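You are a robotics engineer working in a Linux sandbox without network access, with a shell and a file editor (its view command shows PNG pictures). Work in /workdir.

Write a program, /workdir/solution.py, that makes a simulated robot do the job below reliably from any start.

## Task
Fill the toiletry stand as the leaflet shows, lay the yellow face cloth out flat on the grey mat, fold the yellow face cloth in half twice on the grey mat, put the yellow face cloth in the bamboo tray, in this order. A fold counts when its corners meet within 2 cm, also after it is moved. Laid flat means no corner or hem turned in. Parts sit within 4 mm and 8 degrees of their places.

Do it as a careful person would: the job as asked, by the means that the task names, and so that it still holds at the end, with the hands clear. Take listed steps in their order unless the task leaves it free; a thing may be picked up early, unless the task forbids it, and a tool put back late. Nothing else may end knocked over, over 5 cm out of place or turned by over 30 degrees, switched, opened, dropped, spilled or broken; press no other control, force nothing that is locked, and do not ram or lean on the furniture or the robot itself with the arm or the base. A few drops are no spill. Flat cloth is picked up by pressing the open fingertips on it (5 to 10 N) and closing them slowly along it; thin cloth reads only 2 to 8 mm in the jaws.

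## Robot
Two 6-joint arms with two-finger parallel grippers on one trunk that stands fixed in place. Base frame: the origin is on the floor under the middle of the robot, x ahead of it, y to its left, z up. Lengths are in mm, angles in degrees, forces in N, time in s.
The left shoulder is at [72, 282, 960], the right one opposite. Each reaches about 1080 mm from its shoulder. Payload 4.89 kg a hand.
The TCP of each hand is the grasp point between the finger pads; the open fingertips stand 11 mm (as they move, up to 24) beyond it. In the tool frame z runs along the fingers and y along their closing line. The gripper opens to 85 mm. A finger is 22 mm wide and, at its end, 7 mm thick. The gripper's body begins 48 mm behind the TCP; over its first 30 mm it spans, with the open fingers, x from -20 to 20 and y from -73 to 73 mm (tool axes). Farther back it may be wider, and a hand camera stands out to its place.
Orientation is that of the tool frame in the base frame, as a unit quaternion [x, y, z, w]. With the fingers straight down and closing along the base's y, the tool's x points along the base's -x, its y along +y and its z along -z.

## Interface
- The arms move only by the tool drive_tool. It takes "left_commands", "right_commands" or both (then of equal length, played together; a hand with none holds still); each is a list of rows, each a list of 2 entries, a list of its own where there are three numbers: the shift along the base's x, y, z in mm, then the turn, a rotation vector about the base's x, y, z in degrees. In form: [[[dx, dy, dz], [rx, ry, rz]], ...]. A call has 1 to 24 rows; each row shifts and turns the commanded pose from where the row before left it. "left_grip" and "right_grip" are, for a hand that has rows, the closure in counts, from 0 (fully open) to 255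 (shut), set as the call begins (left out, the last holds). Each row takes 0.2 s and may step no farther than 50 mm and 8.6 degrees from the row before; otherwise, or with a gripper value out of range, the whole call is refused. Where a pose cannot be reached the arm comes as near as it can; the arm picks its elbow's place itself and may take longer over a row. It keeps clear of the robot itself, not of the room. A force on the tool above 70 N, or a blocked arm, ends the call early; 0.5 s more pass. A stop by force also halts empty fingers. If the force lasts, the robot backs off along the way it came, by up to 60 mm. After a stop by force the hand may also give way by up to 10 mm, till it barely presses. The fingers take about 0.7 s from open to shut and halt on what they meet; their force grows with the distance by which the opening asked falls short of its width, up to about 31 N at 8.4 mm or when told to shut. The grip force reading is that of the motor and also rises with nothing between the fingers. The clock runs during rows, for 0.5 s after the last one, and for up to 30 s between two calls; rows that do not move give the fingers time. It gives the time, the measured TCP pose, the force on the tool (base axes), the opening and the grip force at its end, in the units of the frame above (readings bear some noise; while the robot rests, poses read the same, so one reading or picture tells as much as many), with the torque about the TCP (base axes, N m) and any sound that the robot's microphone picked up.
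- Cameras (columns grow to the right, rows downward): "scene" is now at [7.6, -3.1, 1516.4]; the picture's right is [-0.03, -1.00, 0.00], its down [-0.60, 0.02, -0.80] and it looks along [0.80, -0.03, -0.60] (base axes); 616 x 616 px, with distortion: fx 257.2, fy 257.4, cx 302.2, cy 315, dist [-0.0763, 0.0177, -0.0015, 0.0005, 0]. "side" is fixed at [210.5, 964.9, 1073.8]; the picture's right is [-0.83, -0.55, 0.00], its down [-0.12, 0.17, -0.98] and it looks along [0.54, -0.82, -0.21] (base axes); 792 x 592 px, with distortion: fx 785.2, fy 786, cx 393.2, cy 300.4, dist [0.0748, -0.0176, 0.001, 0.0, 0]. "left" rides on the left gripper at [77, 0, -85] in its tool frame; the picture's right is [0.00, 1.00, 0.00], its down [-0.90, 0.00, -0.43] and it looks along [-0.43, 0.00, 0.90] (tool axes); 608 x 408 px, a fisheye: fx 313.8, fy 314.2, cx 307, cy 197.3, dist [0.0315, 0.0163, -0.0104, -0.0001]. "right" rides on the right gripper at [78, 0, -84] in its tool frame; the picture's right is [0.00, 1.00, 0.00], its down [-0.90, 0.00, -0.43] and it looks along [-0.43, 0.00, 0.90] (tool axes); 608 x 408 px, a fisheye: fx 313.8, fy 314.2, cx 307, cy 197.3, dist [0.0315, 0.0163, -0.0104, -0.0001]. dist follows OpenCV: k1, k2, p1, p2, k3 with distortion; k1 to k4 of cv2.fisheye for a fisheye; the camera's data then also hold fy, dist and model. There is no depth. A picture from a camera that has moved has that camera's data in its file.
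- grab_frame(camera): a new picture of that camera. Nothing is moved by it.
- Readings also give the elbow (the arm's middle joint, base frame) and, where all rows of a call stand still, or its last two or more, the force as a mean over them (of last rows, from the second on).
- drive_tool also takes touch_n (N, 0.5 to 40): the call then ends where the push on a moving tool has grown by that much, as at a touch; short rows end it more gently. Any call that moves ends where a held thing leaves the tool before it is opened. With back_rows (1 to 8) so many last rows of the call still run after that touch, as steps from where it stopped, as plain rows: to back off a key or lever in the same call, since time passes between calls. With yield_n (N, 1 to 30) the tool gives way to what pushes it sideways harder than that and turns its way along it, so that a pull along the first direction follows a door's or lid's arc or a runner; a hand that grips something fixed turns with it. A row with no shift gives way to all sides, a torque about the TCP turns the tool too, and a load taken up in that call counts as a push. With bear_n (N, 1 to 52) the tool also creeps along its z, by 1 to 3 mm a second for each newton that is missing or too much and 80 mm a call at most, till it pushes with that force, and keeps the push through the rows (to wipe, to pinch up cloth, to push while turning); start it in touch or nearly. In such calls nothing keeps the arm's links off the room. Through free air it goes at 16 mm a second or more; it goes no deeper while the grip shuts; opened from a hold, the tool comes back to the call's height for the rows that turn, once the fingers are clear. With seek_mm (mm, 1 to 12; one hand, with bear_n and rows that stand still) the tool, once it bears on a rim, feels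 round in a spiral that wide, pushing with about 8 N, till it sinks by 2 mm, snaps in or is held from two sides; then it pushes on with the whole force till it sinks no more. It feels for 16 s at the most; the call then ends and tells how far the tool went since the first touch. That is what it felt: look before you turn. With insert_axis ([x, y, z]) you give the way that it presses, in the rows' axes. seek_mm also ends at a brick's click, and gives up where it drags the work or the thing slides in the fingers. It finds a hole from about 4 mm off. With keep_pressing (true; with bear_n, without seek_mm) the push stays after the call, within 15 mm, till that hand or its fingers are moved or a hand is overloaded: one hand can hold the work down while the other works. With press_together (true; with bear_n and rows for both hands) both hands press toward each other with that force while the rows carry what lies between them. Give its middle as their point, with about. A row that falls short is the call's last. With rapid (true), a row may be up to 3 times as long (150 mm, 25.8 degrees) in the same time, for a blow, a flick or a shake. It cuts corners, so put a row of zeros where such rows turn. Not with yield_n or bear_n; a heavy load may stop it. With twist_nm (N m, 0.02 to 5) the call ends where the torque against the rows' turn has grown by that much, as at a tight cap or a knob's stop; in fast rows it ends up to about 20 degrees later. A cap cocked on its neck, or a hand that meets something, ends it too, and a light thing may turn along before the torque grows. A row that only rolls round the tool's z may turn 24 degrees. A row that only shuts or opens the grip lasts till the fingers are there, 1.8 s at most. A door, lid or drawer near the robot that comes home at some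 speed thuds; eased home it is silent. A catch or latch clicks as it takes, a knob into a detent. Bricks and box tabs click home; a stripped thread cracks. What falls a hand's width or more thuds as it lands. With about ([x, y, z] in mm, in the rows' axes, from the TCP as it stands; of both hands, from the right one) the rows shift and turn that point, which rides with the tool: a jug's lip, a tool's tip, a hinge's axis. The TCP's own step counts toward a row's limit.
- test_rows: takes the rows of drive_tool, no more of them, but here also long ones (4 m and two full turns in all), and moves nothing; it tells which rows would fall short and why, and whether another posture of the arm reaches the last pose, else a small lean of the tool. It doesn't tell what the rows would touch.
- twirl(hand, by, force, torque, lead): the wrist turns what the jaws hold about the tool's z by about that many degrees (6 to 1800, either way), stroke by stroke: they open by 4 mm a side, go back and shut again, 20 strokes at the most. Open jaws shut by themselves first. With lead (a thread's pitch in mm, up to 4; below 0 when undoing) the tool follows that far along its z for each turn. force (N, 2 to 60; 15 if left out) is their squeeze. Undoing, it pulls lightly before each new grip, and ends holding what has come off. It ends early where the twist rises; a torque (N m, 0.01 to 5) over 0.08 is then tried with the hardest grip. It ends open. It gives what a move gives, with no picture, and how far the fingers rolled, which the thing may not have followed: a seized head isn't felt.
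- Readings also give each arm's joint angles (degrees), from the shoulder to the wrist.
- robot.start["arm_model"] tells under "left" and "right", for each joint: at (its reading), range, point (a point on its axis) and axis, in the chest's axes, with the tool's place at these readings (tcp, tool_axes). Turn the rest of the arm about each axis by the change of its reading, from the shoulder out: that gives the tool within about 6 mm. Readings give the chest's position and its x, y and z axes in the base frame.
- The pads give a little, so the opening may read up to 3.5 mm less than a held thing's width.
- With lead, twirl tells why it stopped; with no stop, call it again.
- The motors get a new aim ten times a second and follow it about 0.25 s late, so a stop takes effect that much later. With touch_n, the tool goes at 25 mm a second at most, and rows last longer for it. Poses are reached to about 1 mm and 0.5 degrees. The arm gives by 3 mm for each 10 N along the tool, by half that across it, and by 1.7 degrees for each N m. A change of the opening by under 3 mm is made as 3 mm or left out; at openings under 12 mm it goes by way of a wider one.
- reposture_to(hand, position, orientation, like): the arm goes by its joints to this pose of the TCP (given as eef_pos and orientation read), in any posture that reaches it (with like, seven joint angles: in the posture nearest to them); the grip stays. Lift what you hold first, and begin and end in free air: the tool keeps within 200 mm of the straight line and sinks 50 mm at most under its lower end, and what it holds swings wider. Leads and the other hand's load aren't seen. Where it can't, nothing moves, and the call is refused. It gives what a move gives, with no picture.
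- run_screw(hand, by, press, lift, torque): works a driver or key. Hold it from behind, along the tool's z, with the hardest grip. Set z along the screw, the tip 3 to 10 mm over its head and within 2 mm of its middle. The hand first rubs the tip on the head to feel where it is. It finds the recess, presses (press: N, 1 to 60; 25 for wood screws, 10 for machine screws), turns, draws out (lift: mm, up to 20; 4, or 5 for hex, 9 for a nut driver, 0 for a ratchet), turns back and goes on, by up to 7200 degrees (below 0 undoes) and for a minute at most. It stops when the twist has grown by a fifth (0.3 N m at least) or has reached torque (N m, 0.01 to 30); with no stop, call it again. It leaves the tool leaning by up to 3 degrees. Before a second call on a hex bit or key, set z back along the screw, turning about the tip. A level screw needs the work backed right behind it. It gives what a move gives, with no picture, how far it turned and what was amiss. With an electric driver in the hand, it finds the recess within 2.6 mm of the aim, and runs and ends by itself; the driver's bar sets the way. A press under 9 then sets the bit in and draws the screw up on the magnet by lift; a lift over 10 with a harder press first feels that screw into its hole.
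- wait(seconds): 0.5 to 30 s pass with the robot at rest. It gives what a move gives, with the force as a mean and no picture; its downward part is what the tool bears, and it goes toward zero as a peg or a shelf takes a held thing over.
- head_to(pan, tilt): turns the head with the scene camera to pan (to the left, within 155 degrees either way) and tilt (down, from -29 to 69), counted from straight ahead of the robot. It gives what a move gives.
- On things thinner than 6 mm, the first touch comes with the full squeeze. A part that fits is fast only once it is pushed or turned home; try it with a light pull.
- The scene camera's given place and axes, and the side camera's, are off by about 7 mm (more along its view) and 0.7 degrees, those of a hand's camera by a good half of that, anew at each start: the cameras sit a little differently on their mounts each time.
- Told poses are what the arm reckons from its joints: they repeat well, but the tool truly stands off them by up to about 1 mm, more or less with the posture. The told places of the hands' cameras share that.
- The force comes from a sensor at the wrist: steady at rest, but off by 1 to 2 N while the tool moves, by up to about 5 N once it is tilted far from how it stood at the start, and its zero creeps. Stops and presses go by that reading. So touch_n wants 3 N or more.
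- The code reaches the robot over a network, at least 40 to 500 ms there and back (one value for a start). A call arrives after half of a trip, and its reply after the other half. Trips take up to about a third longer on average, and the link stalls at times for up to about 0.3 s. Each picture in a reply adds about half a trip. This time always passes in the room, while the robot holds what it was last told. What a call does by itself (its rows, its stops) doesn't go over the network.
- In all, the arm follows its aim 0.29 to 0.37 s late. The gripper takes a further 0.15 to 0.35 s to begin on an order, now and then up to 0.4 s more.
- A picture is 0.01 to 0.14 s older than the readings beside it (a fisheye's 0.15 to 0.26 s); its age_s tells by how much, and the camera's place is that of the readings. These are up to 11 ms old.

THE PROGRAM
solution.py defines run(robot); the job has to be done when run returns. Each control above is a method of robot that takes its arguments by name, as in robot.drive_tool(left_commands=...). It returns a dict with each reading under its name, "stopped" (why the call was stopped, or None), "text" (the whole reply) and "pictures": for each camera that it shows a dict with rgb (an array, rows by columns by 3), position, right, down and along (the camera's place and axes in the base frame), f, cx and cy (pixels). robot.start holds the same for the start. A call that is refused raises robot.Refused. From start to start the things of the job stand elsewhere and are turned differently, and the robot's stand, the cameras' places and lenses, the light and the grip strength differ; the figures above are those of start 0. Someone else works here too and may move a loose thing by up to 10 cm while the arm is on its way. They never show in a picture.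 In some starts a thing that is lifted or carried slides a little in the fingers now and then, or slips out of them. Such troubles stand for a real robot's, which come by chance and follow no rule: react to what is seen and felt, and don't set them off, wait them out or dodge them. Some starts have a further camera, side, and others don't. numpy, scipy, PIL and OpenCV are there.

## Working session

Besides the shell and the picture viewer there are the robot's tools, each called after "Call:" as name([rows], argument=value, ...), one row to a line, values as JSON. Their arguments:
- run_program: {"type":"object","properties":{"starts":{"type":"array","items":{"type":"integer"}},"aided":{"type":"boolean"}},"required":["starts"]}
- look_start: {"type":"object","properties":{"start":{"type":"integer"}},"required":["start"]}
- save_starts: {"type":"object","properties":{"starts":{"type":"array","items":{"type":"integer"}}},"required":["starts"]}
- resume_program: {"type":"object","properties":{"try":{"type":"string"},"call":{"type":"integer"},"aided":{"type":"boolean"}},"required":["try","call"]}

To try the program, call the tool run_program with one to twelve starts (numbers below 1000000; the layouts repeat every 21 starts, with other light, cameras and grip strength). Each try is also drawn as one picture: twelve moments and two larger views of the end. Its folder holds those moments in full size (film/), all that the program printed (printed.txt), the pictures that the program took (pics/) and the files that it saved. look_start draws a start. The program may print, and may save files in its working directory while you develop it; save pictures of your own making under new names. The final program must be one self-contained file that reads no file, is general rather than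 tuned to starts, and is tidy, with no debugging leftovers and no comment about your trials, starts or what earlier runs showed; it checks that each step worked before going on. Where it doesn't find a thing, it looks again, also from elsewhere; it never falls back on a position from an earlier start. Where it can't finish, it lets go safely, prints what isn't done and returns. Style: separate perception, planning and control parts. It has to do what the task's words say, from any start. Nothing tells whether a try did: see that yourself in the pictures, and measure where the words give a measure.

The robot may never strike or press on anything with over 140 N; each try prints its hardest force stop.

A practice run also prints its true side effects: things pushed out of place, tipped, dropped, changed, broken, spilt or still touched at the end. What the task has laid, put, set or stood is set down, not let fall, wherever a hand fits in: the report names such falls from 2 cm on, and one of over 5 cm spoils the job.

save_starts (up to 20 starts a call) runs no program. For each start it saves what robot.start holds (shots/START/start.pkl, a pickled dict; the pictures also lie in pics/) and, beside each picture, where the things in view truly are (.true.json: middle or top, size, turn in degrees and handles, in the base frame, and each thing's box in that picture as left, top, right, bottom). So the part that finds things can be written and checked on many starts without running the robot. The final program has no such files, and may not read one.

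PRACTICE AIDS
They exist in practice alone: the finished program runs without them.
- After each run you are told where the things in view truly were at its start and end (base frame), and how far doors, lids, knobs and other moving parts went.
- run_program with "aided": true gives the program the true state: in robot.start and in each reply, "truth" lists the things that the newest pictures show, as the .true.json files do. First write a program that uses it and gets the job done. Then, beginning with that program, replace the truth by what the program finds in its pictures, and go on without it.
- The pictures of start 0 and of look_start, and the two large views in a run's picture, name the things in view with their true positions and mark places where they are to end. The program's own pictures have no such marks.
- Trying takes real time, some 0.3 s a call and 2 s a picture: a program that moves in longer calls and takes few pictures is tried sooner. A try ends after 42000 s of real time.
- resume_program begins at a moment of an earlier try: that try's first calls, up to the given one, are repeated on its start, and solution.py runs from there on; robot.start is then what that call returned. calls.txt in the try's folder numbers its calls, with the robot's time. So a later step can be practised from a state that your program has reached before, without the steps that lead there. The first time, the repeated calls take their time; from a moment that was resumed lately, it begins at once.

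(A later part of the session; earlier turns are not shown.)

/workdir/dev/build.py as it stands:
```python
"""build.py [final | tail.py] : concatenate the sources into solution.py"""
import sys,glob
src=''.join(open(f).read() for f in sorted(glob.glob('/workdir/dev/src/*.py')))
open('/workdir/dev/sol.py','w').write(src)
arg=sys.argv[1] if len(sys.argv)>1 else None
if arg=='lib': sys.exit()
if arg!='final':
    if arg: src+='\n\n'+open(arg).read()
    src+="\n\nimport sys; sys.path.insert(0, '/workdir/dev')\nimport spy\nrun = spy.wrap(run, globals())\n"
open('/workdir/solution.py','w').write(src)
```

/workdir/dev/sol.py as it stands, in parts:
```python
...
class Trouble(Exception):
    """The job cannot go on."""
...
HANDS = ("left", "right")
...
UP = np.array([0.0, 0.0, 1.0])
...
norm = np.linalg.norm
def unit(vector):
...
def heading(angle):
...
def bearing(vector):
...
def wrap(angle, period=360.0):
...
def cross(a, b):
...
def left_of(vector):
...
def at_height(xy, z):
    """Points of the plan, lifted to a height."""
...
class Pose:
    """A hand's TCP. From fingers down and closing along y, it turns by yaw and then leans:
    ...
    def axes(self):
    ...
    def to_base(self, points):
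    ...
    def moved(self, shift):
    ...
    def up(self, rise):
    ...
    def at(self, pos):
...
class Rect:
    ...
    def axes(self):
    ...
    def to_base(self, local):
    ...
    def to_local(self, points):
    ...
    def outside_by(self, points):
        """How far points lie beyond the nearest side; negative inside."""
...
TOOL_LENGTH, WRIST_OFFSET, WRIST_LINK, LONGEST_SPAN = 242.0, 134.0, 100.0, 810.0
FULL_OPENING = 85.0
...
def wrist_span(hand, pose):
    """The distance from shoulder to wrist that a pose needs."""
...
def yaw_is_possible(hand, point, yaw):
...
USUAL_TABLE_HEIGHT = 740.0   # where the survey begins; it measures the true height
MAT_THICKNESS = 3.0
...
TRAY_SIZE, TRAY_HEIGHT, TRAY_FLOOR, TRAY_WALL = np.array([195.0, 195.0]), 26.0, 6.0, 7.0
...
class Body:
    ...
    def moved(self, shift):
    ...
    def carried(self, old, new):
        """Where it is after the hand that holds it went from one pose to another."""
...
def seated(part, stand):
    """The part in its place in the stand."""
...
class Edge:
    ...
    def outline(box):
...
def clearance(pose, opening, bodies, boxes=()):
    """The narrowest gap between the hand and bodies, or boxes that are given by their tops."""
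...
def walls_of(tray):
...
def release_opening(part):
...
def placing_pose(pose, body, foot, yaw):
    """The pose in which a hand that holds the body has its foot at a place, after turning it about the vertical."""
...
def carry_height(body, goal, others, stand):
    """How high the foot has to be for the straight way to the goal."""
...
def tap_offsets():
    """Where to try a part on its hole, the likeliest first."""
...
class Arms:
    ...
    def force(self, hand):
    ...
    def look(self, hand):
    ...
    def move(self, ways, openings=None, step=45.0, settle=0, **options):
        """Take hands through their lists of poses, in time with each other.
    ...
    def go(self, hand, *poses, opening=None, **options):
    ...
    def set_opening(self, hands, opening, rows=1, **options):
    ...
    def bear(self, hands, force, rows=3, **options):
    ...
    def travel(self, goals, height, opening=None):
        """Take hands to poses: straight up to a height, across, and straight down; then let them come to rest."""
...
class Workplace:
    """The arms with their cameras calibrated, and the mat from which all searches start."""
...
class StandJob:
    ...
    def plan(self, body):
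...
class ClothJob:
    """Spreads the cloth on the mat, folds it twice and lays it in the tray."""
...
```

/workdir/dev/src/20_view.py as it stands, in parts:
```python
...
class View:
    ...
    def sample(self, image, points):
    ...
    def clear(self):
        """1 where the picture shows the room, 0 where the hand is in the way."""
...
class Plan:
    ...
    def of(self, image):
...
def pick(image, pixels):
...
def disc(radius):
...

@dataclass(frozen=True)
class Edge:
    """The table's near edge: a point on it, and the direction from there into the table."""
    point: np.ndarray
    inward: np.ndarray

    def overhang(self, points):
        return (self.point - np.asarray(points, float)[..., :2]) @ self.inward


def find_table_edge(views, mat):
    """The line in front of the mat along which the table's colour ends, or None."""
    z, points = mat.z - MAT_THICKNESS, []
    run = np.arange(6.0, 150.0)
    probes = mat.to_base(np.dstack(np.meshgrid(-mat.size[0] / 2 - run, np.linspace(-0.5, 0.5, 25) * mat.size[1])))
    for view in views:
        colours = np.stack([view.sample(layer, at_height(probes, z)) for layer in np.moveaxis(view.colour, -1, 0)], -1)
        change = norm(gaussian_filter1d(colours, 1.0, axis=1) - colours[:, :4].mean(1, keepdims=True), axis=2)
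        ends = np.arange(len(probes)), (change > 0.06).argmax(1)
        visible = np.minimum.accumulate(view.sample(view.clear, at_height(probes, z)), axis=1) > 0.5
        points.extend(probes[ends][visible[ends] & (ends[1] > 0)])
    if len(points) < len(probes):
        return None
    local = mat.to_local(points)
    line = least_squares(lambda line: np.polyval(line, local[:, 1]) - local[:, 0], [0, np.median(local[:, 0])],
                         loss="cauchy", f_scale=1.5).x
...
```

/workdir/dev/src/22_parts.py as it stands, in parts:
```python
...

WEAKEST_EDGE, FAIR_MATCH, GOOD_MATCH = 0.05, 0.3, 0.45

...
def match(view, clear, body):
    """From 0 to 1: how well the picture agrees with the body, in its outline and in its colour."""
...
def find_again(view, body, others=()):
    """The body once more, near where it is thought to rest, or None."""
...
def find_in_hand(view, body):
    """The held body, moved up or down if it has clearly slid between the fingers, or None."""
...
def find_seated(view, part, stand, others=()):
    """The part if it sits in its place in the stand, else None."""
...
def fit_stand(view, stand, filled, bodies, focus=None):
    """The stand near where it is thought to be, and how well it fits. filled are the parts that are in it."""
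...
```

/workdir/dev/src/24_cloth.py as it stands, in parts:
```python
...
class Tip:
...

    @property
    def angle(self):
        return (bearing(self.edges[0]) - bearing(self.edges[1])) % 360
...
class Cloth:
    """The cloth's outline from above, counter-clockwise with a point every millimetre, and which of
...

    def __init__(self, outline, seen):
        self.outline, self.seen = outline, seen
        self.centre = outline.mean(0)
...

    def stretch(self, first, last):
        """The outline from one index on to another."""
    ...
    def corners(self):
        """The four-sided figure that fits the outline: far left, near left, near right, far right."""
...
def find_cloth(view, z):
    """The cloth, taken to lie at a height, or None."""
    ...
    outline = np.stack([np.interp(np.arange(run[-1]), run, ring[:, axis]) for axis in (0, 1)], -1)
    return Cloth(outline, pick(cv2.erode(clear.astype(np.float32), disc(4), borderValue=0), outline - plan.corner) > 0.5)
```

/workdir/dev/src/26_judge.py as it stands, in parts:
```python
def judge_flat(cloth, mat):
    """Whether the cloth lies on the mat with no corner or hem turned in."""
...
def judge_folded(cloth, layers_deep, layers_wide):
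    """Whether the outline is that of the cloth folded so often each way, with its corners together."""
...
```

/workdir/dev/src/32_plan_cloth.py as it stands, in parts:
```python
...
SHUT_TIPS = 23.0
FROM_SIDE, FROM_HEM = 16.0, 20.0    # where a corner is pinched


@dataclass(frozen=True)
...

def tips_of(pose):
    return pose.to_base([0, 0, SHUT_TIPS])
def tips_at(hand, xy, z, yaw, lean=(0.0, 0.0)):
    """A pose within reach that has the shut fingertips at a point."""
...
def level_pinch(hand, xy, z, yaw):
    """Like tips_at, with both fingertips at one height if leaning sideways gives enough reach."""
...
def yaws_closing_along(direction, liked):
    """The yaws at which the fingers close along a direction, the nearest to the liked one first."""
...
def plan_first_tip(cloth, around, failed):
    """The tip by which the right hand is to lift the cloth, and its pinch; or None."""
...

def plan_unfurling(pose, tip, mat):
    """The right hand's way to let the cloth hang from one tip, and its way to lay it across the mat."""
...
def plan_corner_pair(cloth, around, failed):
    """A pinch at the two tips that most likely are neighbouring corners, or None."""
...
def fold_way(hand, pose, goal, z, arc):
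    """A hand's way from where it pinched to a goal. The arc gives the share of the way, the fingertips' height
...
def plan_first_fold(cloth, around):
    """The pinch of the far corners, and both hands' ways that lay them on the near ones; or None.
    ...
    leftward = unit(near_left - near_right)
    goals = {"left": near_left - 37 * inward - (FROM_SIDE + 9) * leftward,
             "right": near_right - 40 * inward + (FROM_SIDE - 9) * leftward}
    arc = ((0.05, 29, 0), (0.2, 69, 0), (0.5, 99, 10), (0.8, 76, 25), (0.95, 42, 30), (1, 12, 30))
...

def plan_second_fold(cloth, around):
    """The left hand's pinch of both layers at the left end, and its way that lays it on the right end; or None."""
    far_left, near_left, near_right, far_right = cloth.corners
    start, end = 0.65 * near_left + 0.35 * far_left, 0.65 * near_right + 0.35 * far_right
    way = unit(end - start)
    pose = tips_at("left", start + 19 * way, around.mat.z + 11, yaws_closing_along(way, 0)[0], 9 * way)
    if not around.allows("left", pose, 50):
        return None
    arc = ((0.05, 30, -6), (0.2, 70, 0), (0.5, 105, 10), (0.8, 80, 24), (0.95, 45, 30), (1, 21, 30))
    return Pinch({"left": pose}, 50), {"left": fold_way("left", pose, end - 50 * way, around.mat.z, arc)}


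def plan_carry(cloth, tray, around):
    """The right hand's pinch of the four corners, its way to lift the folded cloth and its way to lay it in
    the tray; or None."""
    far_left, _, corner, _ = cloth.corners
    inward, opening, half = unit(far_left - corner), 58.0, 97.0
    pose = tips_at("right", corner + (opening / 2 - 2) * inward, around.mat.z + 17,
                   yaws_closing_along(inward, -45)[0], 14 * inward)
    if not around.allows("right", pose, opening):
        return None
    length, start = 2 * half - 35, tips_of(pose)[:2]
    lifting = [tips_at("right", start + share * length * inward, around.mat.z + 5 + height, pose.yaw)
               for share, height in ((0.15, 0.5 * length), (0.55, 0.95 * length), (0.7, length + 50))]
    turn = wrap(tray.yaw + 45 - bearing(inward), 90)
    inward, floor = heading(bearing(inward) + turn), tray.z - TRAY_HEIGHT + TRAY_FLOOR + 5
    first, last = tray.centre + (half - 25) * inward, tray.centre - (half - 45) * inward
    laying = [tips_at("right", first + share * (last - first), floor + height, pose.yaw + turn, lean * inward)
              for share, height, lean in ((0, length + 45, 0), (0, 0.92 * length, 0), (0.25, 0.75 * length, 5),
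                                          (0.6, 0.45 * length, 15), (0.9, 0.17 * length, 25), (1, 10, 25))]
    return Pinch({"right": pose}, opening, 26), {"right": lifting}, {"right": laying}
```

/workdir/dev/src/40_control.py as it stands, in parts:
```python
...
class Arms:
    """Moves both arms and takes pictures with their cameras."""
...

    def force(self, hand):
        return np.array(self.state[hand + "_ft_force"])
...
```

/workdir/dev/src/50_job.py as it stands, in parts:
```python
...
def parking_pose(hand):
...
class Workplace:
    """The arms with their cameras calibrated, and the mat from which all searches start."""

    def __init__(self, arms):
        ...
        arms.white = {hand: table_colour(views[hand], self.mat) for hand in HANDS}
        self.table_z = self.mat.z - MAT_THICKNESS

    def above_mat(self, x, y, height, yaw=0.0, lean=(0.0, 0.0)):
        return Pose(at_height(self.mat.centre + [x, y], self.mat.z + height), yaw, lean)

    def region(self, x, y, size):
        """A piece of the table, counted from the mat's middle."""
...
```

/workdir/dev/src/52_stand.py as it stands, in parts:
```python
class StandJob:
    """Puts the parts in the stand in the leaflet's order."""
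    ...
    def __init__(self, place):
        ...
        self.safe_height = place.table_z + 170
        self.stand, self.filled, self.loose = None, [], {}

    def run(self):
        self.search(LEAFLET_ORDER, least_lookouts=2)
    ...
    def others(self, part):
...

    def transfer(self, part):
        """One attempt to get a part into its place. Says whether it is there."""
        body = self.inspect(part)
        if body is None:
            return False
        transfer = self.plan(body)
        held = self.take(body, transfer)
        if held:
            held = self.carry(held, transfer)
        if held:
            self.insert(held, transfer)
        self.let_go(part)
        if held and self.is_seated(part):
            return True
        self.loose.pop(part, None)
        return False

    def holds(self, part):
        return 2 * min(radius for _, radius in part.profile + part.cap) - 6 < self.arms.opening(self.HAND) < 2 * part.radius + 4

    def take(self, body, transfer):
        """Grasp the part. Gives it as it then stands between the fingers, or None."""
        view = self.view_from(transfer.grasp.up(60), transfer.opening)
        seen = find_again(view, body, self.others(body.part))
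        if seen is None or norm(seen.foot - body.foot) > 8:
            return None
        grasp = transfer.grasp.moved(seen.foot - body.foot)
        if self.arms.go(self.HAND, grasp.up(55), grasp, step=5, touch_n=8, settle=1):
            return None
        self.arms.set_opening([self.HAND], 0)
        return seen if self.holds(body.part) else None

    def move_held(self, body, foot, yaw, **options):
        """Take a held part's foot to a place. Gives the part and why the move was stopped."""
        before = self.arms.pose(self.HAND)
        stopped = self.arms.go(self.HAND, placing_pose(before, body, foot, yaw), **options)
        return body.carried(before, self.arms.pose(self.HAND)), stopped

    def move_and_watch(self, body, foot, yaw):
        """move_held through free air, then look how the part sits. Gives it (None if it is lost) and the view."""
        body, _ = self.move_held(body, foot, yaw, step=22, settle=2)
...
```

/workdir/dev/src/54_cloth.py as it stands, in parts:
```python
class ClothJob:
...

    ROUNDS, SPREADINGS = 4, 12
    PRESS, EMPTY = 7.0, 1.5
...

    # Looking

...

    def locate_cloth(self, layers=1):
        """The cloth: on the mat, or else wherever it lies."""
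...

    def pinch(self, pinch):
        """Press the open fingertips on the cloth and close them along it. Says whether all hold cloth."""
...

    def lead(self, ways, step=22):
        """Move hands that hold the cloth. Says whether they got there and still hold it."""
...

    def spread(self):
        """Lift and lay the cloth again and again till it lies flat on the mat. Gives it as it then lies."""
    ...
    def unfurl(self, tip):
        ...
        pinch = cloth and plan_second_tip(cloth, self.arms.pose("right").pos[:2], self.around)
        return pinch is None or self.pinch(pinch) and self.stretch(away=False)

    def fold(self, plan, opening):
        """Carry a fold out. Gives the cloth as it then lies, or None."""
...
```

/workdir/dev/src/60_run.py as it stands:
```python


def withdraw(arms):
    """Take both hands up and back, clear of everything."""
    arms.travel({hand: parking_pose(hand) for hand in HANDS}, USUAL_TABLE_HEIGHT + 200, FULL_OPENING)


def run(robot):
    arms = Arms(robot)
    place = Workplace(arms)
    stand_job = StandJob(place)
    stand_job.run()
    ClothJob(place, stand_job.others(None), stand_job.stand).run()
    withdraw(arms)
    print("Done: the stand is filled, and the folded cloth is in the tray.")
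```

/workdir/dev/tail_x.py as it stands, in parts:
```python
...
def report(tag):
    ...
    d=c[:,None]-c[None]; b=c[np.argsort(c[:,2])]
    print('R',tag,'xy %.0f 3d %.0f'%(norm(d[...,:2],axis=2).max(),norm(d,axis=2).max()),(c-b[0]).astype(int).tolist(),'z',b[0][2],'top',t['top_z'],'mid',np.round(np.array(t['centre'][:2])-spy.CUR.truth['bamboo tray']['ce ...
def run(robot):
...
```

```bash
cd /workdir/dev; cat > ed.py <<'E'
def sub(f,a,b):
    s=open('/workdir/dev/src/'+f).read(); assert s.count(a)==1,(f,a,s.count(a)); open('/workdir/dev/src/'+f,'w').write(s.replace(a,b))
def cut(f,a,b,new):
    s=open('/workdir/dev/src/'+f).read(); i=s.index(a); j=s.index(b,i) if b else len(s); open('/workdir/dev/src/'+f,'w').write(s[:i]+new+s[j:])
E
python3 - <<'E'
from ed import *
# ---- workplace
sub('50_job.py','''        self.table_z = self.mat.z - MAT_THICKNESS
''','''        self.table_z = self.mat.z - MAT_THICKNESS
        for hand in HANDS:
            for view in views[hand]:
                view.white = arms.white[hand]
        self.edge = find_table_edge(views["left"] + views["right"], self.mat)
''')
cut('20_view.py','    if len(points) < len(probes):','    local = mat','''    if len(points) < len(probes):
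        raise Trouble("the table's edge is not to be seen")
''')
sub('20_view.py',"colour ends, or None.","colour ends.")
sub('50_job.py','"""The arms with their cameras calibrated, and the mat from which all searches start."""','"""The arms with their cameras calibrated, the mat from which all searches start, and the table\'s edge."""')
# ---- cloth perception
sub('24_cloth.py','''    @property
    def size(self):''','''    def corner_toward(self, direction):
        """The figure's corner that lies farthest in a direction, and the way from it along the diagonal."""
        index = int(np.argmax(self.corners @ direction))
        return self.corners[index], unit(self.corners[index - 2] - self.corners[index])

    @property
    def size(self):''')
sub('24_cloth.py','''    def __init__(self, outline, seen):
        self.outline, self.seen = outline, seen''','''    def __init__(self, outline, seen, z):
        self.outline, self.seen, self.z = outline, seen, z''')
sub('24_cloth.py','''    return Cloth(outline, pick(cv2.erode(clear.astype(np.float32), disc(4), borderValue=0), outline - plan.corner) > 0.5)
''','''    inland = cv2.erode(clear.astype(np.float32), disc(4), borderValue=0)
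    return Cloth(outline, pick(inland, outline - plan.corner) > 0.5, z)
''')
s=open('src/26_judge.py').read()
s+='''

def judge_unmoved(view, cloth):
    """Whether the cloth, as far as the view shows it, still has its outline where it was."""
    outward = -left_of(unit(np.roll(cloth.outline, -8, 0) - np.roll(cloth.outline, 8, 0)))
    inside, outside = (at_height(cloth.outline + way * 12 * outward, cloth.z) for way in (-1, 1))
    visible = cloth.seen & (view.sample(view.clear, inside) > 0.9) & (view.sample(view.clear, outside) > 0.9)
    wrong = view.sample(view.yellowness, inside) < view.sample(view.yellowness, outside) + 0.15
    return bool((wrong & visible).sum() < 30 + 0.3 * visible.sum())
'''
open('src/26_judge.py','w').write(s)
# ---- cloth planning
cut('32_plan_cloth.py','@dataclass(frozen=True)\nclass Pinch','def tips_of','''@dataclass(frozen=True)
class Pinch:
    """Poses just over the cloth for one hand or both and how wide the fingers begin; then the openings by
    which they gather the cloth, and how the hands advance with each of these."""
    poses: dict
    opening: float = 42.0
    gathering: tuple = (16.0,)
    advance: tuple = (0.0, 0.0, 0.0)


@dataclass(frozen=True)
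class Surroundings:
    """The mat, the table's edge, and what the hands have to keep clear of."""
    mat: Rect
    edge: Edge
    bodies: list
    boxes: list

    def allows(self, hand, pose, opening):
        fingertips = pose.to_base([[0, side * opening / 2, SHUT_TIPS] for side in (1, -1)])
        return (self.edge.overhang(fingertips).max() < -10 and yaw_is_possible(hand, pose.pos, pose.yaw)
                and wrist_span(hand, pose) <= LONGEST_SPAN + 1 and clearance(pose, opening, self.bodies, self.boxes) > 0)


''')
sub('32_plan_cloth.py','''FROM_SIDE, FROM_HEM = 16.0, 20.0    # where a corner is pinched
''','''FROM_SIDE, FROM_HEM = 16.0, 20.0    # where a corner is pinched
OVERHANG = 38.0                     # how far the folded cloth is slid over the table's edge to be taken
''')
sub('32_plan_cloth.py','''def plan_unfurling(''','''def plan_middle_pinch(cloth, around):
    """A pinch of either hand well inside the cloth, to fetch it from where its tips cannot be had; or None."""
    places = sorted(((cloth.centre + point) / 2 for point in cloth.outline[::40]), key=lambda xy: norm(xy - around.mat.centre))
    for place, yaw in product([cloth.centre] + places, (0, 45, -45, 90)):
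        hand = "left" if place[1] > 0 else "right"
        pose = level_pinch(hand, place, around.mat.z + 11, yaw)
        if cloth.depth_at(place) > Pinch.opening / 2 and around.allows(hand, pose, Pinch.opening):
            return Pinch({hand: pose})
    return None


def plan_unfurling(''')
sub('24_cloth.py','''    def stretch(self, first, last):''','''    def depth_at(self, point):
        """How far a point lies inside the outline."""
        return cv2.pointPolygonTest(self.outline.astype(np.float32), tuple(map(float, point)), True)

    def stretch(self, first, last):''')
sub('32_plan_cloth.py','''    goals = {"left": near_left - 37 * inward - (FROM_SIDE + 9) * leftward,
             "right": near_right - 40 * inward + (FROM_SIDE - 9) * leftward}''','''    goals = {"left": near_left - 50 * inward - (FROM_SIDE + 6) * leftward,
             "right": near_right - 45 * inward + (FROM_SIDE - 12) * leftward}''')
cut('32_plan_cloth.py','def plan_second_fold',None,'''def plan_second_fold(cloth, around):
    """The left hand's pinch of both layers at the left end, and its way that lays it on the right end; or None.
    The hand advances as it closes, so that the inner finger stays put and does not drag the upper layer."""
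    far_left, near_left, near_right, far_right = cloth.corners
    start, end = 0.65 * near_left + 0.35 * far_left, 0.65 * near_right + 0.35 * far_right
    way = unit(end - start)
    pose = tips_at("left", start + 19 * way, around.mat.z + 11, yaws_closing_along(way, 0)[0], 9 * way)
    if not around.allows("left", pose, 50):
        return None
    arc = ((0.16, 30, -6), (0.2, 70, 0), (0.5, 105, 10), (0.8, 80, 24), (0.95, 45, 30), (1, 21, 30))
    return (Pinch({"left": pose}, 50, (38.7, 27.3, 16), at_height(7.3 * way, 0)),
            {"left": fold_way("left", pose, end - 40 * way, around.mat.z, arc)})


def plan_slide(cloth, corner, inward, around):
    """The right hand's pose on the folded cloth, and the pose that has this corner over the table's edge."""
    middle, edge, mat = cloth.corners.mean(0), around.edge, around.mat
    goal = middle + (edge.overhang(middle) + norm(middle - corner) - OVERHANG) * edge.inward
    aside = mat.to_local(goal)[1]
    goal += (np.clip(aside, -70, 70) - aside) * mat.axes[1]
    return Pose(at_height(middle, mat.z + 11), bearing(inward)), Pose(at_height(goal, mat.z + 11), bearing(edge.inward))


def plan_edge_grip(corner, inward, around):
    """The right hand's pose with one finger under the corner and one over it; None unless it overhangs enough."""
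    overhang = around.edge.overhang(corner)
    if abs(overhang - OVERHANG) > 8 or abs(cross(inward, around.edge.inward)) > 0.3:
        return None
    place = corner + min(40, overhang + 2) * inward + 5 * left_of(inward)
    return tips_at("right", place, around.mat.z + 6, yaws_closing_along(inward, -90)[0], 60 * inward)


def plan_carry(grip, tray, mat):
    """The right hand's way to lift the folded cloth by a corner, and its way to lay it along the tray's diagonal."""
    start, inward, length = tips_of(grip)[:2], unit(grip.lean), 170.0
    lifting = [tips_at("right", start + run * inward, mat.z + height, grip.yaw, grip.lean)
               for run, height in ((3, 39), (25, 90), (76, 158), (94, length + 55))]
    turn = wrap(tray.yaw + 25 - bearing(inward), 90) + 20
    inward, floor = heading(bearing(inward) + turn), tray.z - TRAY_HEIGHT + TRAY_FLOOR
    laying = [tips_at("right", tray.centre + run * inward, floor + height, grip.yaw + turn, lean * inward)
              for run, height, lean in ((65, length + 55, 60), (65, 156, 60), (35, 128, 60), (-7, 82, 60),
                                        (-43, 41, 50), (-55, 24, 40))]
    return {"right": lifting}, {"right": laying}
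''')
# ---- cloth job
cut('54_cloth.py','    ROUNDS, SPREADINGS','    # Looking','''    MOST_STEPS = 40
    PRESS = 7.0
    EMPTY, FOUR_LAYERS = 1.5, 7.0    # the least that the jaws read with one layer and with four

    def __init__(self, place, bodies, stand):
        self.place, self.arms, self.mat = place, place.arms, place.mat
        self.bodies, self.stand, self.tray = bodies, stand, None
        self.safe_height = place.table_z + 170
        self.failed_pinches = []

    @property
    def around(self):
        return Surroundings(self.mat, self.place.edge, self.bodies, [self.stand] + walls_of(self.tray))

    def run(self):
        """Look at the cloth and do the step that is due, till it lies folded in the tray."""
        self.locate_tray()
        folds = 0
        for _ in range(self.MOST_STEPS):
            cloth = self.locate_cloth(layers=2 ** folds)
            if folds == 2 and judge_folded(cloth, 2, 2):
                if self.take_to_tray(cloth):
                    return
                folds = 0
            elif folds and judge_folded(cloth, 2, 1):
                folds = 1 + self.fold(cloth, plan_second_fold(cloth, self.around), 30)
            elif judge_flat(cloth, self.mat):
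                folds = int(self.fold(cloth, plan_first_fold(cloth, self.around), 25))
            else:
                folds = 0
                self.spread(cloth)
        raise Trouble("the cloth does not stay flat or folded")

''')
sub('54_cloth.py','def locate_cloth(self, layers=1):','def locate_cloth(self, layers):')
cut('54_cloth.py','    def pinch(self, pinch):','    def lead(','''    def pinch(self, pinch, cloth):
        """Press the open fingertips on the cloth and close them along it. Says whether all hold cloth."""
        hands = list(pinch.poses)
        self.arms.travel({hand: pose.up(45) for hand, pose in pinch.poses.items()}, self.safe_height, pinch.opening)
        if not judge_unmoved(self.arms.look(hands[0]), cloth):
            return False
        if self.arms.move({hand: [pose] for hand, pose in pinch.poses.items()}, step=5, touch_n=self.PRESS) == "fell short":
            return False
        for _ in range(4):
            self.arms.bear(hands, self.PRESS)
            if all(self.arms.force(hand)[2] > 0.6 * self.PRESS for hand in hands):
                break
        for opening in pinch.gathering:
            self.arms.move({hand: [self.arms.pose(hand).moved(pinch.advance)] for hand in hands},
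                           dict.fromkeys(hands, opening), settle=1, bear_n=self.PRESS)
        self.arms.set_opening(hands, 0)
        self.arms.move({hand: [self.arms.pose(hand).up(14)] for hand in hands}, step=7, settle=1)
        return self.holding(hands) == hands

''')
cut('54_cloth.py','    def spread(self):','    def stretch(','''    def spread(self, cloth):
        """Lift the cloth and lay it on the mat flatter than it was: by two corners if they show, else by a tip."""
        pinch = plan_corner_pair(cloth, self.around, self.failed_pinches)
        tip, tip_pinch = plan_first_tip(cloth, self.around, self.failed_pinches) or (None, None)
        if pinch:
            done = self.pinch(pinch, cloth) and self.stretch(away=True)
        elif tip:
            pinch = tip_pinch
            done = self.pinch(pinch, cloth) and self.unfurl(tip)
        else:
            pinch = plan_middle_pinch(cloth, self.around)
            if pinch is None:
                raise Trouble("the cloth lies where the hands cannot pinch it")
            done = self.pinch(pinch, cloth) and self.lead({hand: [pose.up(100)] for hand, pose in pinch.poses.items()})
        self.failed_pinches = [] if done else self.failed_pinches + [tips_of(pose)[:2] for pose in pinch.poses.values()]
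        self.give_up_hold()

''')
sub('54_cloth.py','self.pinch(pinch) and self.stretch(away=False)','self.pinch(pinch, cloth) and self.stretch(away=False)')
cut('54_cloth.py','    def fold(self',None,'''    def fold(self, cloth, plan, opening):
        """Carry a fold out and open the fingers so far. Says whether they took the cloth all the way."""
        if plan is None:
            self.spread(cloth)
            return False
        pinch, ways = plan
        if not (self.pinch(pinch, cloth) and self.lead(ways, 20)):
            self.give_up_hold()
            return False
        self.release(list(ways), opening)
        return True

    def slide(self, start, goal):
        """Press the open fingertips lightly on the folded cloth and slide it over the mat."""
        self.arms.travel({"right": start.up(42)}, self.safe_height, FULL_OPENING)
        self.arms.go("right", start, step=5, touch_n=4)
        self.arms.go("right", goal.at(at_height(goal.pos, self.arms.pose("right").pos[2])), step=7, settle=1)
        self.arms.go("right", self.arms.pose("right").up(60), step=20)

    def grip_at_edge(self, grip):
        """Take the overhanging corner from above and below. Says whether the jaws hold all four layers."""
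        before = grip.moved(at_height(-70 * unit(grip.lean), 0))
        self.arms.travel({"right": before}, self.safe_height, 78)
        if not self.arms.go("right", grip, step=5, touch_n=6, settle=1):
            self.arms.set_opening(["right"], 0)
            if self.FOUR_LAYERS < self.arms.opening("right") < 30:
                return True
            self.arms.set_opening(["right"], 78)
        self.arms.go("right", before, step=10)
        return False

    def pick_folded(self, cloth):
        """Slide the corner where all layers end over the table's edge, and take it there. Gives the grip, or None."""
        corner, inward = cloth.corner_toward(-self.mat.axes.sum(0))
        grip = None
        for _ in range(5):
            if grip and self.grip_at_edge(grip):
                return grip
            start, goal = plan_slide(cloth, corner, inward, self.around)
            if grip is None:
                self.arms.travel({"left": parking_pose("left")}, self.safe_height)
                self.slide(start, goal)
            self.locate_tray()
            cloth = find_cloth(self.view_from("right", goal.up(220)), self.mat.z + 10)
            if not (cloth and judge_folded(cloth, 2, 2)):
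                return None
            corner, inward = cloth.corner_toward(-self.place.edge.inward)
            grip = plan_edge_grip(corner, inward, self.around)
        return None

    def take_to_tray(self, cloth):
        """Lay the folded cloth in the tray. Says whether it lies in there, still folded."""
        grip = self.pick_folded(cloth)
        if grip is None:
            return False
        lifting, laying = plan_carry(grip, self.tray, self.mat)
        if not (self.lead(lifting, 20) and self.lead(laying, 16)):
            self.give_up_hold()
            return False
        self.arms.set_opening(["right"], 36)
        pose = self.arms.pose("right")
        back = pose.moved(-50 * pose.axes[:, 2])
        self.arms.go("right", back, back.up(80), step=12)
        view = self.view_from("right", Pose(at_height(self.tray.centre - [50, 0], self.tray.z + 185)))
        cloth = find_cloth(view, self.tray.z - 5)
        return bool(cloth and judge_folded(cloth, 2, 2) and self.tray.outside_by(cloth.outline).max() < 0)
''')
E
cat tail_cloth.py; python3 build.py lib; python3 -c "import sol"
```

```text
def run(robot):
    place = Workplace(Arms(robot))
    job = StandJob(place); job.search([])
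    cj = ClothJob(place, [seated(p, job.stand) for p in LEAFLET_ORDER], job.stand); cj.ROUNDS=1; cj.SPREADINGS=6
    cj.run()
    print('DONE')
```

```bash
cd /workdir/dev; grep -h 'fit_stand' ../runs/022*/log.txt | grep -o ', [0-9.]*)$' | tr -d ',) ' | sort -n | awk '{a[NR]=$1} END{print NR; for(i=1;i<=NR;i+=int(NR/25)) printf "%s ",a[i]}'; echo; for f in ../runs/022*/log.txt; do grep -A1 'find_in_hand' $f | grep fit_stand | grep -o ', [0-9.]*)' | tail -n 100 | tr -d ',) \n' | sed 's/\(\.[0-9][0-9]\)/\1 /g' | cut -c1-150; echo; done;  grep -v '^      C' ../runs/022_start3/log.txt | sed -n '/^\[3[5-9]\]/,/^\[58\]/p' | cut -c1-200 | head -50
```

```text
136
0.56 0.57 0.57 0.58 0.78 0.86 0.95 0.96 0.97 0.98 0.99 0.99 0.99 0.99 1.00 1.00 1.00 1.00 1.00 1.00 1.00 1.00 1.00 1.00 1.00 1.00 1.00 1.00 








[35] look left search
   > fit_body Body(mug, [757.8 390.7 740.4], [0. 0. 1.], 0.00)
   > fit_resting Body(mug, [757.8 390.7 740.4], [0. 0. 1.], 0.00)
   > fit_body Body(mug, [757.1 390.7 740.4], [0. 0. 1.], 0.00)
   > fit_resting Body(mug, [757.1 390.7 740.4], [0. 0. 1.], 0.00)
   > fit_body Body(mug, [753.2 389.4 740.4], [0. 0. 1.], 0.00)
   > fit_resting Body(mug, [753.2 389.4 740.4], [0. 0. 1.], 0.00)
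   > fit_body Body(mug, [1103.7 -150.9  740.4], [0. 0. 1.], 0.00)
   > fit_resting Body(mug, [1103.7 -150.9  740.4], [0. 0. 1.], 0.00)
   > fit_body Body(mug, [1073.3 -113.   740.4], [0. 0. 1.], 0.00)
   > fit_resting Body(mug, [1073.3 -113.   740.4], [0. 0. 1.], 0.00)
   > fit_body Body(mug, [1060.9  -90.4  740.4], [0. 0. 1.], 0.00)
   > fit_resting Body(mug, [1060.9  -90.4  740.4], [0. 0. 1.], 0.00)
   > find_part (Body(mug, [757.8 390.7 740.4], [0. 0. 1.], 0.00), 0.58)
   > fit_body Body(lotion bottle, [957.9 441.6 740.4], [0. 0. 1.], 0.00)
   > fit_resting Body(lotion bottle, [957.9 441.6 740.4], [0. 0. 1.], 0.00)
   > fit_body Body(lotion bottle, [957.9 441.5 740.4], [0. 0. 1.], 0.00)
   > fit_resting Body(lotion bottle, [957.9 441.5 740.4], [0. 0. 1.], 0.00)
   > fit_body Body(lotion bottle, [934.9 436.2 740.4], [0. 0. 1.], 0.00)
   > fit_resting Body(lotion bottle, [934.9 436.2 740.4], [0. 0. 1.], 0.00)
   > fit_body Body(lotion bottle, [955.9 263.6 740.4], [0. 0. 1.], 0.00)
   > fit_resting Body(lotion bottle, [955.9 263.6 740.4], [0. 0. 1.], 0.00)
   > fit_body Body(lotion bottle, [954.9 259.2 740.4], [0. 0. 1.], 0.00)
   > fit_resting Body(lotion bottle, [954.9 259.2 740.4], [0. 0. 1.], 0.00)
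   > fit_body Body(lotion bottle, [937.8 273.4 740.4], [0. 0. 1.], 0.00)
   > fit_resting Body(lotion bottle, [937.8 273.4 740.4], [0. 0. 1.], 0.00)
   > find_part (Body(lotion bottle, [957.9 441.6 740.4], [0. 0. 1.], 0.00), 0.87)
   > fit_body Body(shower gel bottle, [830.1 439.3 740.4], [0. 0. 1.], 0.00)
   > fit_resting Body(shower gel bottle, [830.1 439.3 740.4], [0. 0. 1.], 0.00)
   > fit_body Body(shower gel bottle, [822.3 435.1 740.4], [0. 0. 1.], 0.00)
   > fit_resting Body(shower gel bottle, [822.3 435.1 740.4], [0. 0. 1.], 0.00)
   > fit_body Body(shower gel bottle, [822.1 435.8 740.4], [0. 0. 1.], 0.00)
   > fit_resting Body(shower gel bottle, [822.1 435.8 740.4], [0. 0. 1.], 0.00)
   > find_part (Body(shower gel bottle, [830.1 439.3 740.4], [0. 0. 1.], 0.00), 0.84)
   > fit_body Body(shampoo bottle, [661.5 340.5 740.4], [0. 0. 1.], 0.00)
   > fit_resting Body(shampoo bottle, [661.5 340.5 740.4], [0. 0. 1.], 0.00)
   > fit_body Body(shampoo bottle, [661.5 340.5 740.4], [0. 0. 1.], 0.00)
   > fit_resting Body(shampoo bottle, [661.5 340.5 740.4], [0. 0. 1.], 0.00)
   > fit_body Body(shampoo bottle, [661.6 340.7 740.4], [0. 0. 1.], 0.00)
   > fit_resting Body(shampoo bottle, [661.6 340.7 740.4], [0. 0. 1.], 0.00)
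   > find_part (Body(shampoo bottle, [661.6 340.7 740.4], [0. 0. 1.], 0.00), 0.81)
   > fit_body Body(soap dish, [657.6 423.6 740.4], [0. 0. 1.], 0.00)
   > fit_resting Body(soap dish, [657.6 423.6 740.4], [0. 0. 1.], 0.00)
   > fit_body Body(soap dish, [657.6 423.6 740.4], [0. 0. 1.], 0.00)
   > fit_resting Body(soap dish, [657.6 423.6 740.4], [0. 0. 1.], 0.00)
   > fit_body Body(soap dish, [657.6 423.6 740.4], [0. 0. 1.], 0.00)
   > fit_resting Body(soap dish, [657.6 423.6 740.4], [0. 0. 1.], 0.00)
   > fit_body Body(soap dish, [1083.5    9.7  740.4], [0. 0. 1.], 0.00)
   > fit_resting Body(soap dish, [1083.5    9.7  740.4], [0. 0. 1.], 0.00)
   > fit_body Body(soap dish, [1071.1   -4.4  740.4], [0. 0. 1.], 0.00)
```

```bash
cd /workdir/dev; python3 - <<'E'
from ed import *
sub('52_stand.py','''        self.stand, self.filled, self.loose = None, [], {}
''','''        self.stand, self.filled, self.loose = None, [], {}
        self.held = None
''')
cut('52_stand.py','    def transfer(self, part):',None,'''    def transfer(self, part):
        """One attempt to get a part into its place. Says whether it is there."""
        body = self.inspect(part)
        if body is None:
            return False
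        transfer = self.plan(body)
        inserted = self.take(body, transfer) and self.carry(transfer) and self.insert(transfer.place_yaw)
        if self.held and not inserted:
            self.put_back(body, transfer.grasp.yaw)
        self.let_go(part)
        if inserted and self.is_seated(part):
            return True
        del self.loose[part]
        return False

    def holds(self, part):
        narrowest = min(radius for _, radius in part.profile + part.cap)
        return 2 * narrowest - 6 < self.arms.opening(self.HAND) < 2 * part.radius + 4

    def take(self, body, transfer):
        """Grasp the part. Says whether it is between the fingers."""
        view = self.view_from(transfer.grasp.up(60), transfer.opening)
        seen = find_again(view, body, self.others(body.part))
        if seen is None or norm(seen.foot - body.foot) > 8:
            return False
        grasp = transfer.grasp.moved(seen.foot - body.foot)
        if self.arms.go(self.HAND, grasp.up(55), grasp, step=5, touch_n=8, settle=1):
            return False
        self.arms.set_opening([self.HAND], 0)
        self.held = seen if self.holds(body.part) else None
        return self.held is not None

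    def move_held(self, foot, yaw, **options):
        """Take the held part's foot to a place. Says whether the part is still held."""
        if self.held:
            before = self.arms.pose(self.HAND)
            self.arms.go(self.HAND, placing_pose(before, self.held, foot, yaw), **options)
            self.held = self.held.carried(before, self.arms.pose(self.HAND)) if self.holds(self.held.part) else None
        return self.held is not None

    def move_and_watch(self, foot, yaw):
        """move_held through free air, then look how the part sits. Gives the view, or None if it sits badly."""
        if not self.move_held(foot, yaw, step=22, settle=2):
            return None
        view = self.arms.look(self.HAND)
        seen = find_in_hand(view, self.held)
        self.held = seen or self.held
        return view if seen else None

    def carry(self, transfer):
        """Bring the held part just over its place, and find the stand anew from there. Says whether that worked."""
        part = self.held.part
        goal = seated(part, self.stand)
        height = carry_height(self.held, goal, self.others(part), self.stand)
        for foot, yaw in ((at_height(self.held.foot, height), transfer.grasp.yaw),
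                          (at_height(goal.foot, height), transfer.place_yaw),
                          (goal.foot + UP * (part.sinks + 20), transfer.place_yaw)):
            view = self.move_and_watch(foot, yaw)
            if view is None:
                return False
            if foot[2] == height and norm(foot[:2] - goal.foot[:2]) > 1:
                continue
            stand, fit = fit_stand(view, self.stand, self.filled, [self.held], goal.foot[:2])
            if fit < GOOD_FIT:
                return False
        self.stand = stand
        return True

    def insert(self, yaw):
        """Lower the part into its hole; where it lands on the rim, try a little to the side. Says whether it sank in."""
        part = self.held.part
        seat = seated(part, self.stand).foot
        for offset in tap_offsets():
            goal = seat + at_height(offset, 0)
            for _ in range(2):
                self.move_held(goal + UP * (part.sinks + 6), yaw, settle=1)
            if not self.move_held(goal - 8 * UP, yaw, step=2.5, touch_n=4):
                return False
            if self.held.foot[2] < seat[2] + max(part.sinks - 6, part.sinks / 2):
                if self.held.foot[2] > seat[2] + 3:
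                    self.arms.bear([self.HAND], 8, rows=6, yield_n=3)
                return True
            if not self.move_and_watch(at_height(self.held.foot, seat[2] + part.sinks + 20), yaw):
                return False
        return False

    def put_back(self, origin, yaw):
        """Set the held part down where it stood, allowing for its hanging lower than is thought."""
        height = carry_height(self.held, origin, self.others(origin.part), self.stand) + origin.part.height / 2
        self.move_held(at_height(self.held.foot, height), self.arms.pose(self.HAND).yaw, step=22)
        self.move_held(at_height(origin.foot, height), yaw, step=22, settle=1)
        self.move_held(origin.foot - 10 * UP, yaw, step=5, touch_n=4)

    def let_go(self, part):
        """Open the fingers a little and rise clear."""
        self.arms.set_opening([self.HAND], max(release_opening(part), self.arms.opening(self.HAND)))
        self.held, pose = None, self.arms.pose(self.HAND)
        self.arms.go(self.HAND, pose.up(40), pose.at(at_height(pose.pos, max(self.safe_height, pose.pos[2] + 40))),
                     step=25, settle=2)

    def is_seated(self, part):
        view = self.arms.look(self.HAND)
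        self.stand, _ = fit_stand(view, self.stand, self.filled + [part], (), seated(part, self.stand).foot[:2])
        in_front = [body for body in self.others(part) if body.part.hole < part.hole]
        return find_seated(view, part, self.stand, in_front) is not None
''')
sub('22_parts.py','WEAKEST_EDGE, FAIR_MATCH, GOOD_MATCH = 0.05, 0.3, 0.45','WEAKEST_EDGE, FAIR_MATCH, GOOD_MATCH, GOOD_FIT = 0.05, 0.3, 0.45, 0.6')
open('src/60_run.py','w').write('''

def withdraw(arms):
    """Set down whatever a hand still holds, then take both hands up and back, clear of everything."""
    for hand in HANDS:
        pose = arms.pose(hand)
        if arms.is_gripping(hand):
            arms.go(hand, pose.at(at_height(pose.pos, USUAL_TABLE_HEIGHT + 20)), step=5, touch_n=4)
            arms.set_opening([hand], min(FULL_OPENING, arms.opening(hand) + 25))
            arms.go(hand, arms.pose(hand).up(120), step=25)
    arms.travel({hand: parking_pose(hand) for hand in HANDS}, USUAL_TABLE_HEIGHT + 200, FULL_OPENING)


def run(robot):
    arms = Arms(robot)
    to_do = ["fill the toiletry stand", "lay the cloth flat, fold it twice and put it in the tray"]
    try:
        place = Workplace(arms)
        stand_job = StandJob(place)
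        stand_job.run()
        to_do.pop(0)
        ClothJob(place, stand_job.others(None), stand_job.stand).run()
        print("Done: the stand is filled, and the folded cloth lies in the tray.")
    except (Trouble, robot.Refused) as reason:
        print(f"Stopped: {reason}. Not done: {'; '.join(to_do)}.")
    try:
        withdraw(arms)
    except robot.Refused as reason:
        print(f"The hands are not withdrawn: {reason}")
''')
sub('40_control.py','''    def force(self, hand):''','''    def is_gripping(self, hand):
        return self.state[hand + "_gripper_force"] > 5 and self.opening(hand) > 1.5

    def force(self, hand):''')
E
python3 build.py; python3 -c "import sol"; cat > res.py <<'E'
"""res.py run : short result of each try"""
import sys,glob,re,ast,numpy as np,collections
for d in sorted(glob.glob('/workdir/runs/%03d_*'%int(sys.argv[1]))):
    try: L=open(d+'/log.txt').read().splitlines()
    except: print(d,'no log'); continue
    t=[l for l in L if ' t=' in l][-1].split(' t=')[1].split()[0]
    C=[l for l in L if l.startswith('      C')]
    c=np.array(ast.literal_eval(C[-1][8:C[-1].rindex(']')+1])); D=c[:,None]-c[None]; b=c[c[:,2].argmin()]
    n=lambda k:sum(k in l for l in L)
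    print(d[18:],'t',t,'takes',n('look left take'),'pairs',n('> plan_stretching')//2,'unf',n('> plan_unfurling'),'f1',n('> plan_first_fold'),'f2',n('> plan_second_fold'),'slides',n('look right pick_folded'),'carry',n('> plan_carry'),'xy %.0f 3d %.0f'%(np.linalg.norm(D[...,:2],axis=2).max(),np.linalg.norm(D,axis=2).max()),(c[np.argsort(c[:,2])][1:]-b).tolist(),[l[:110] for l in L if re.match('Stopped|Done|.*Error',l)])
E
```

```text
(no output)
```

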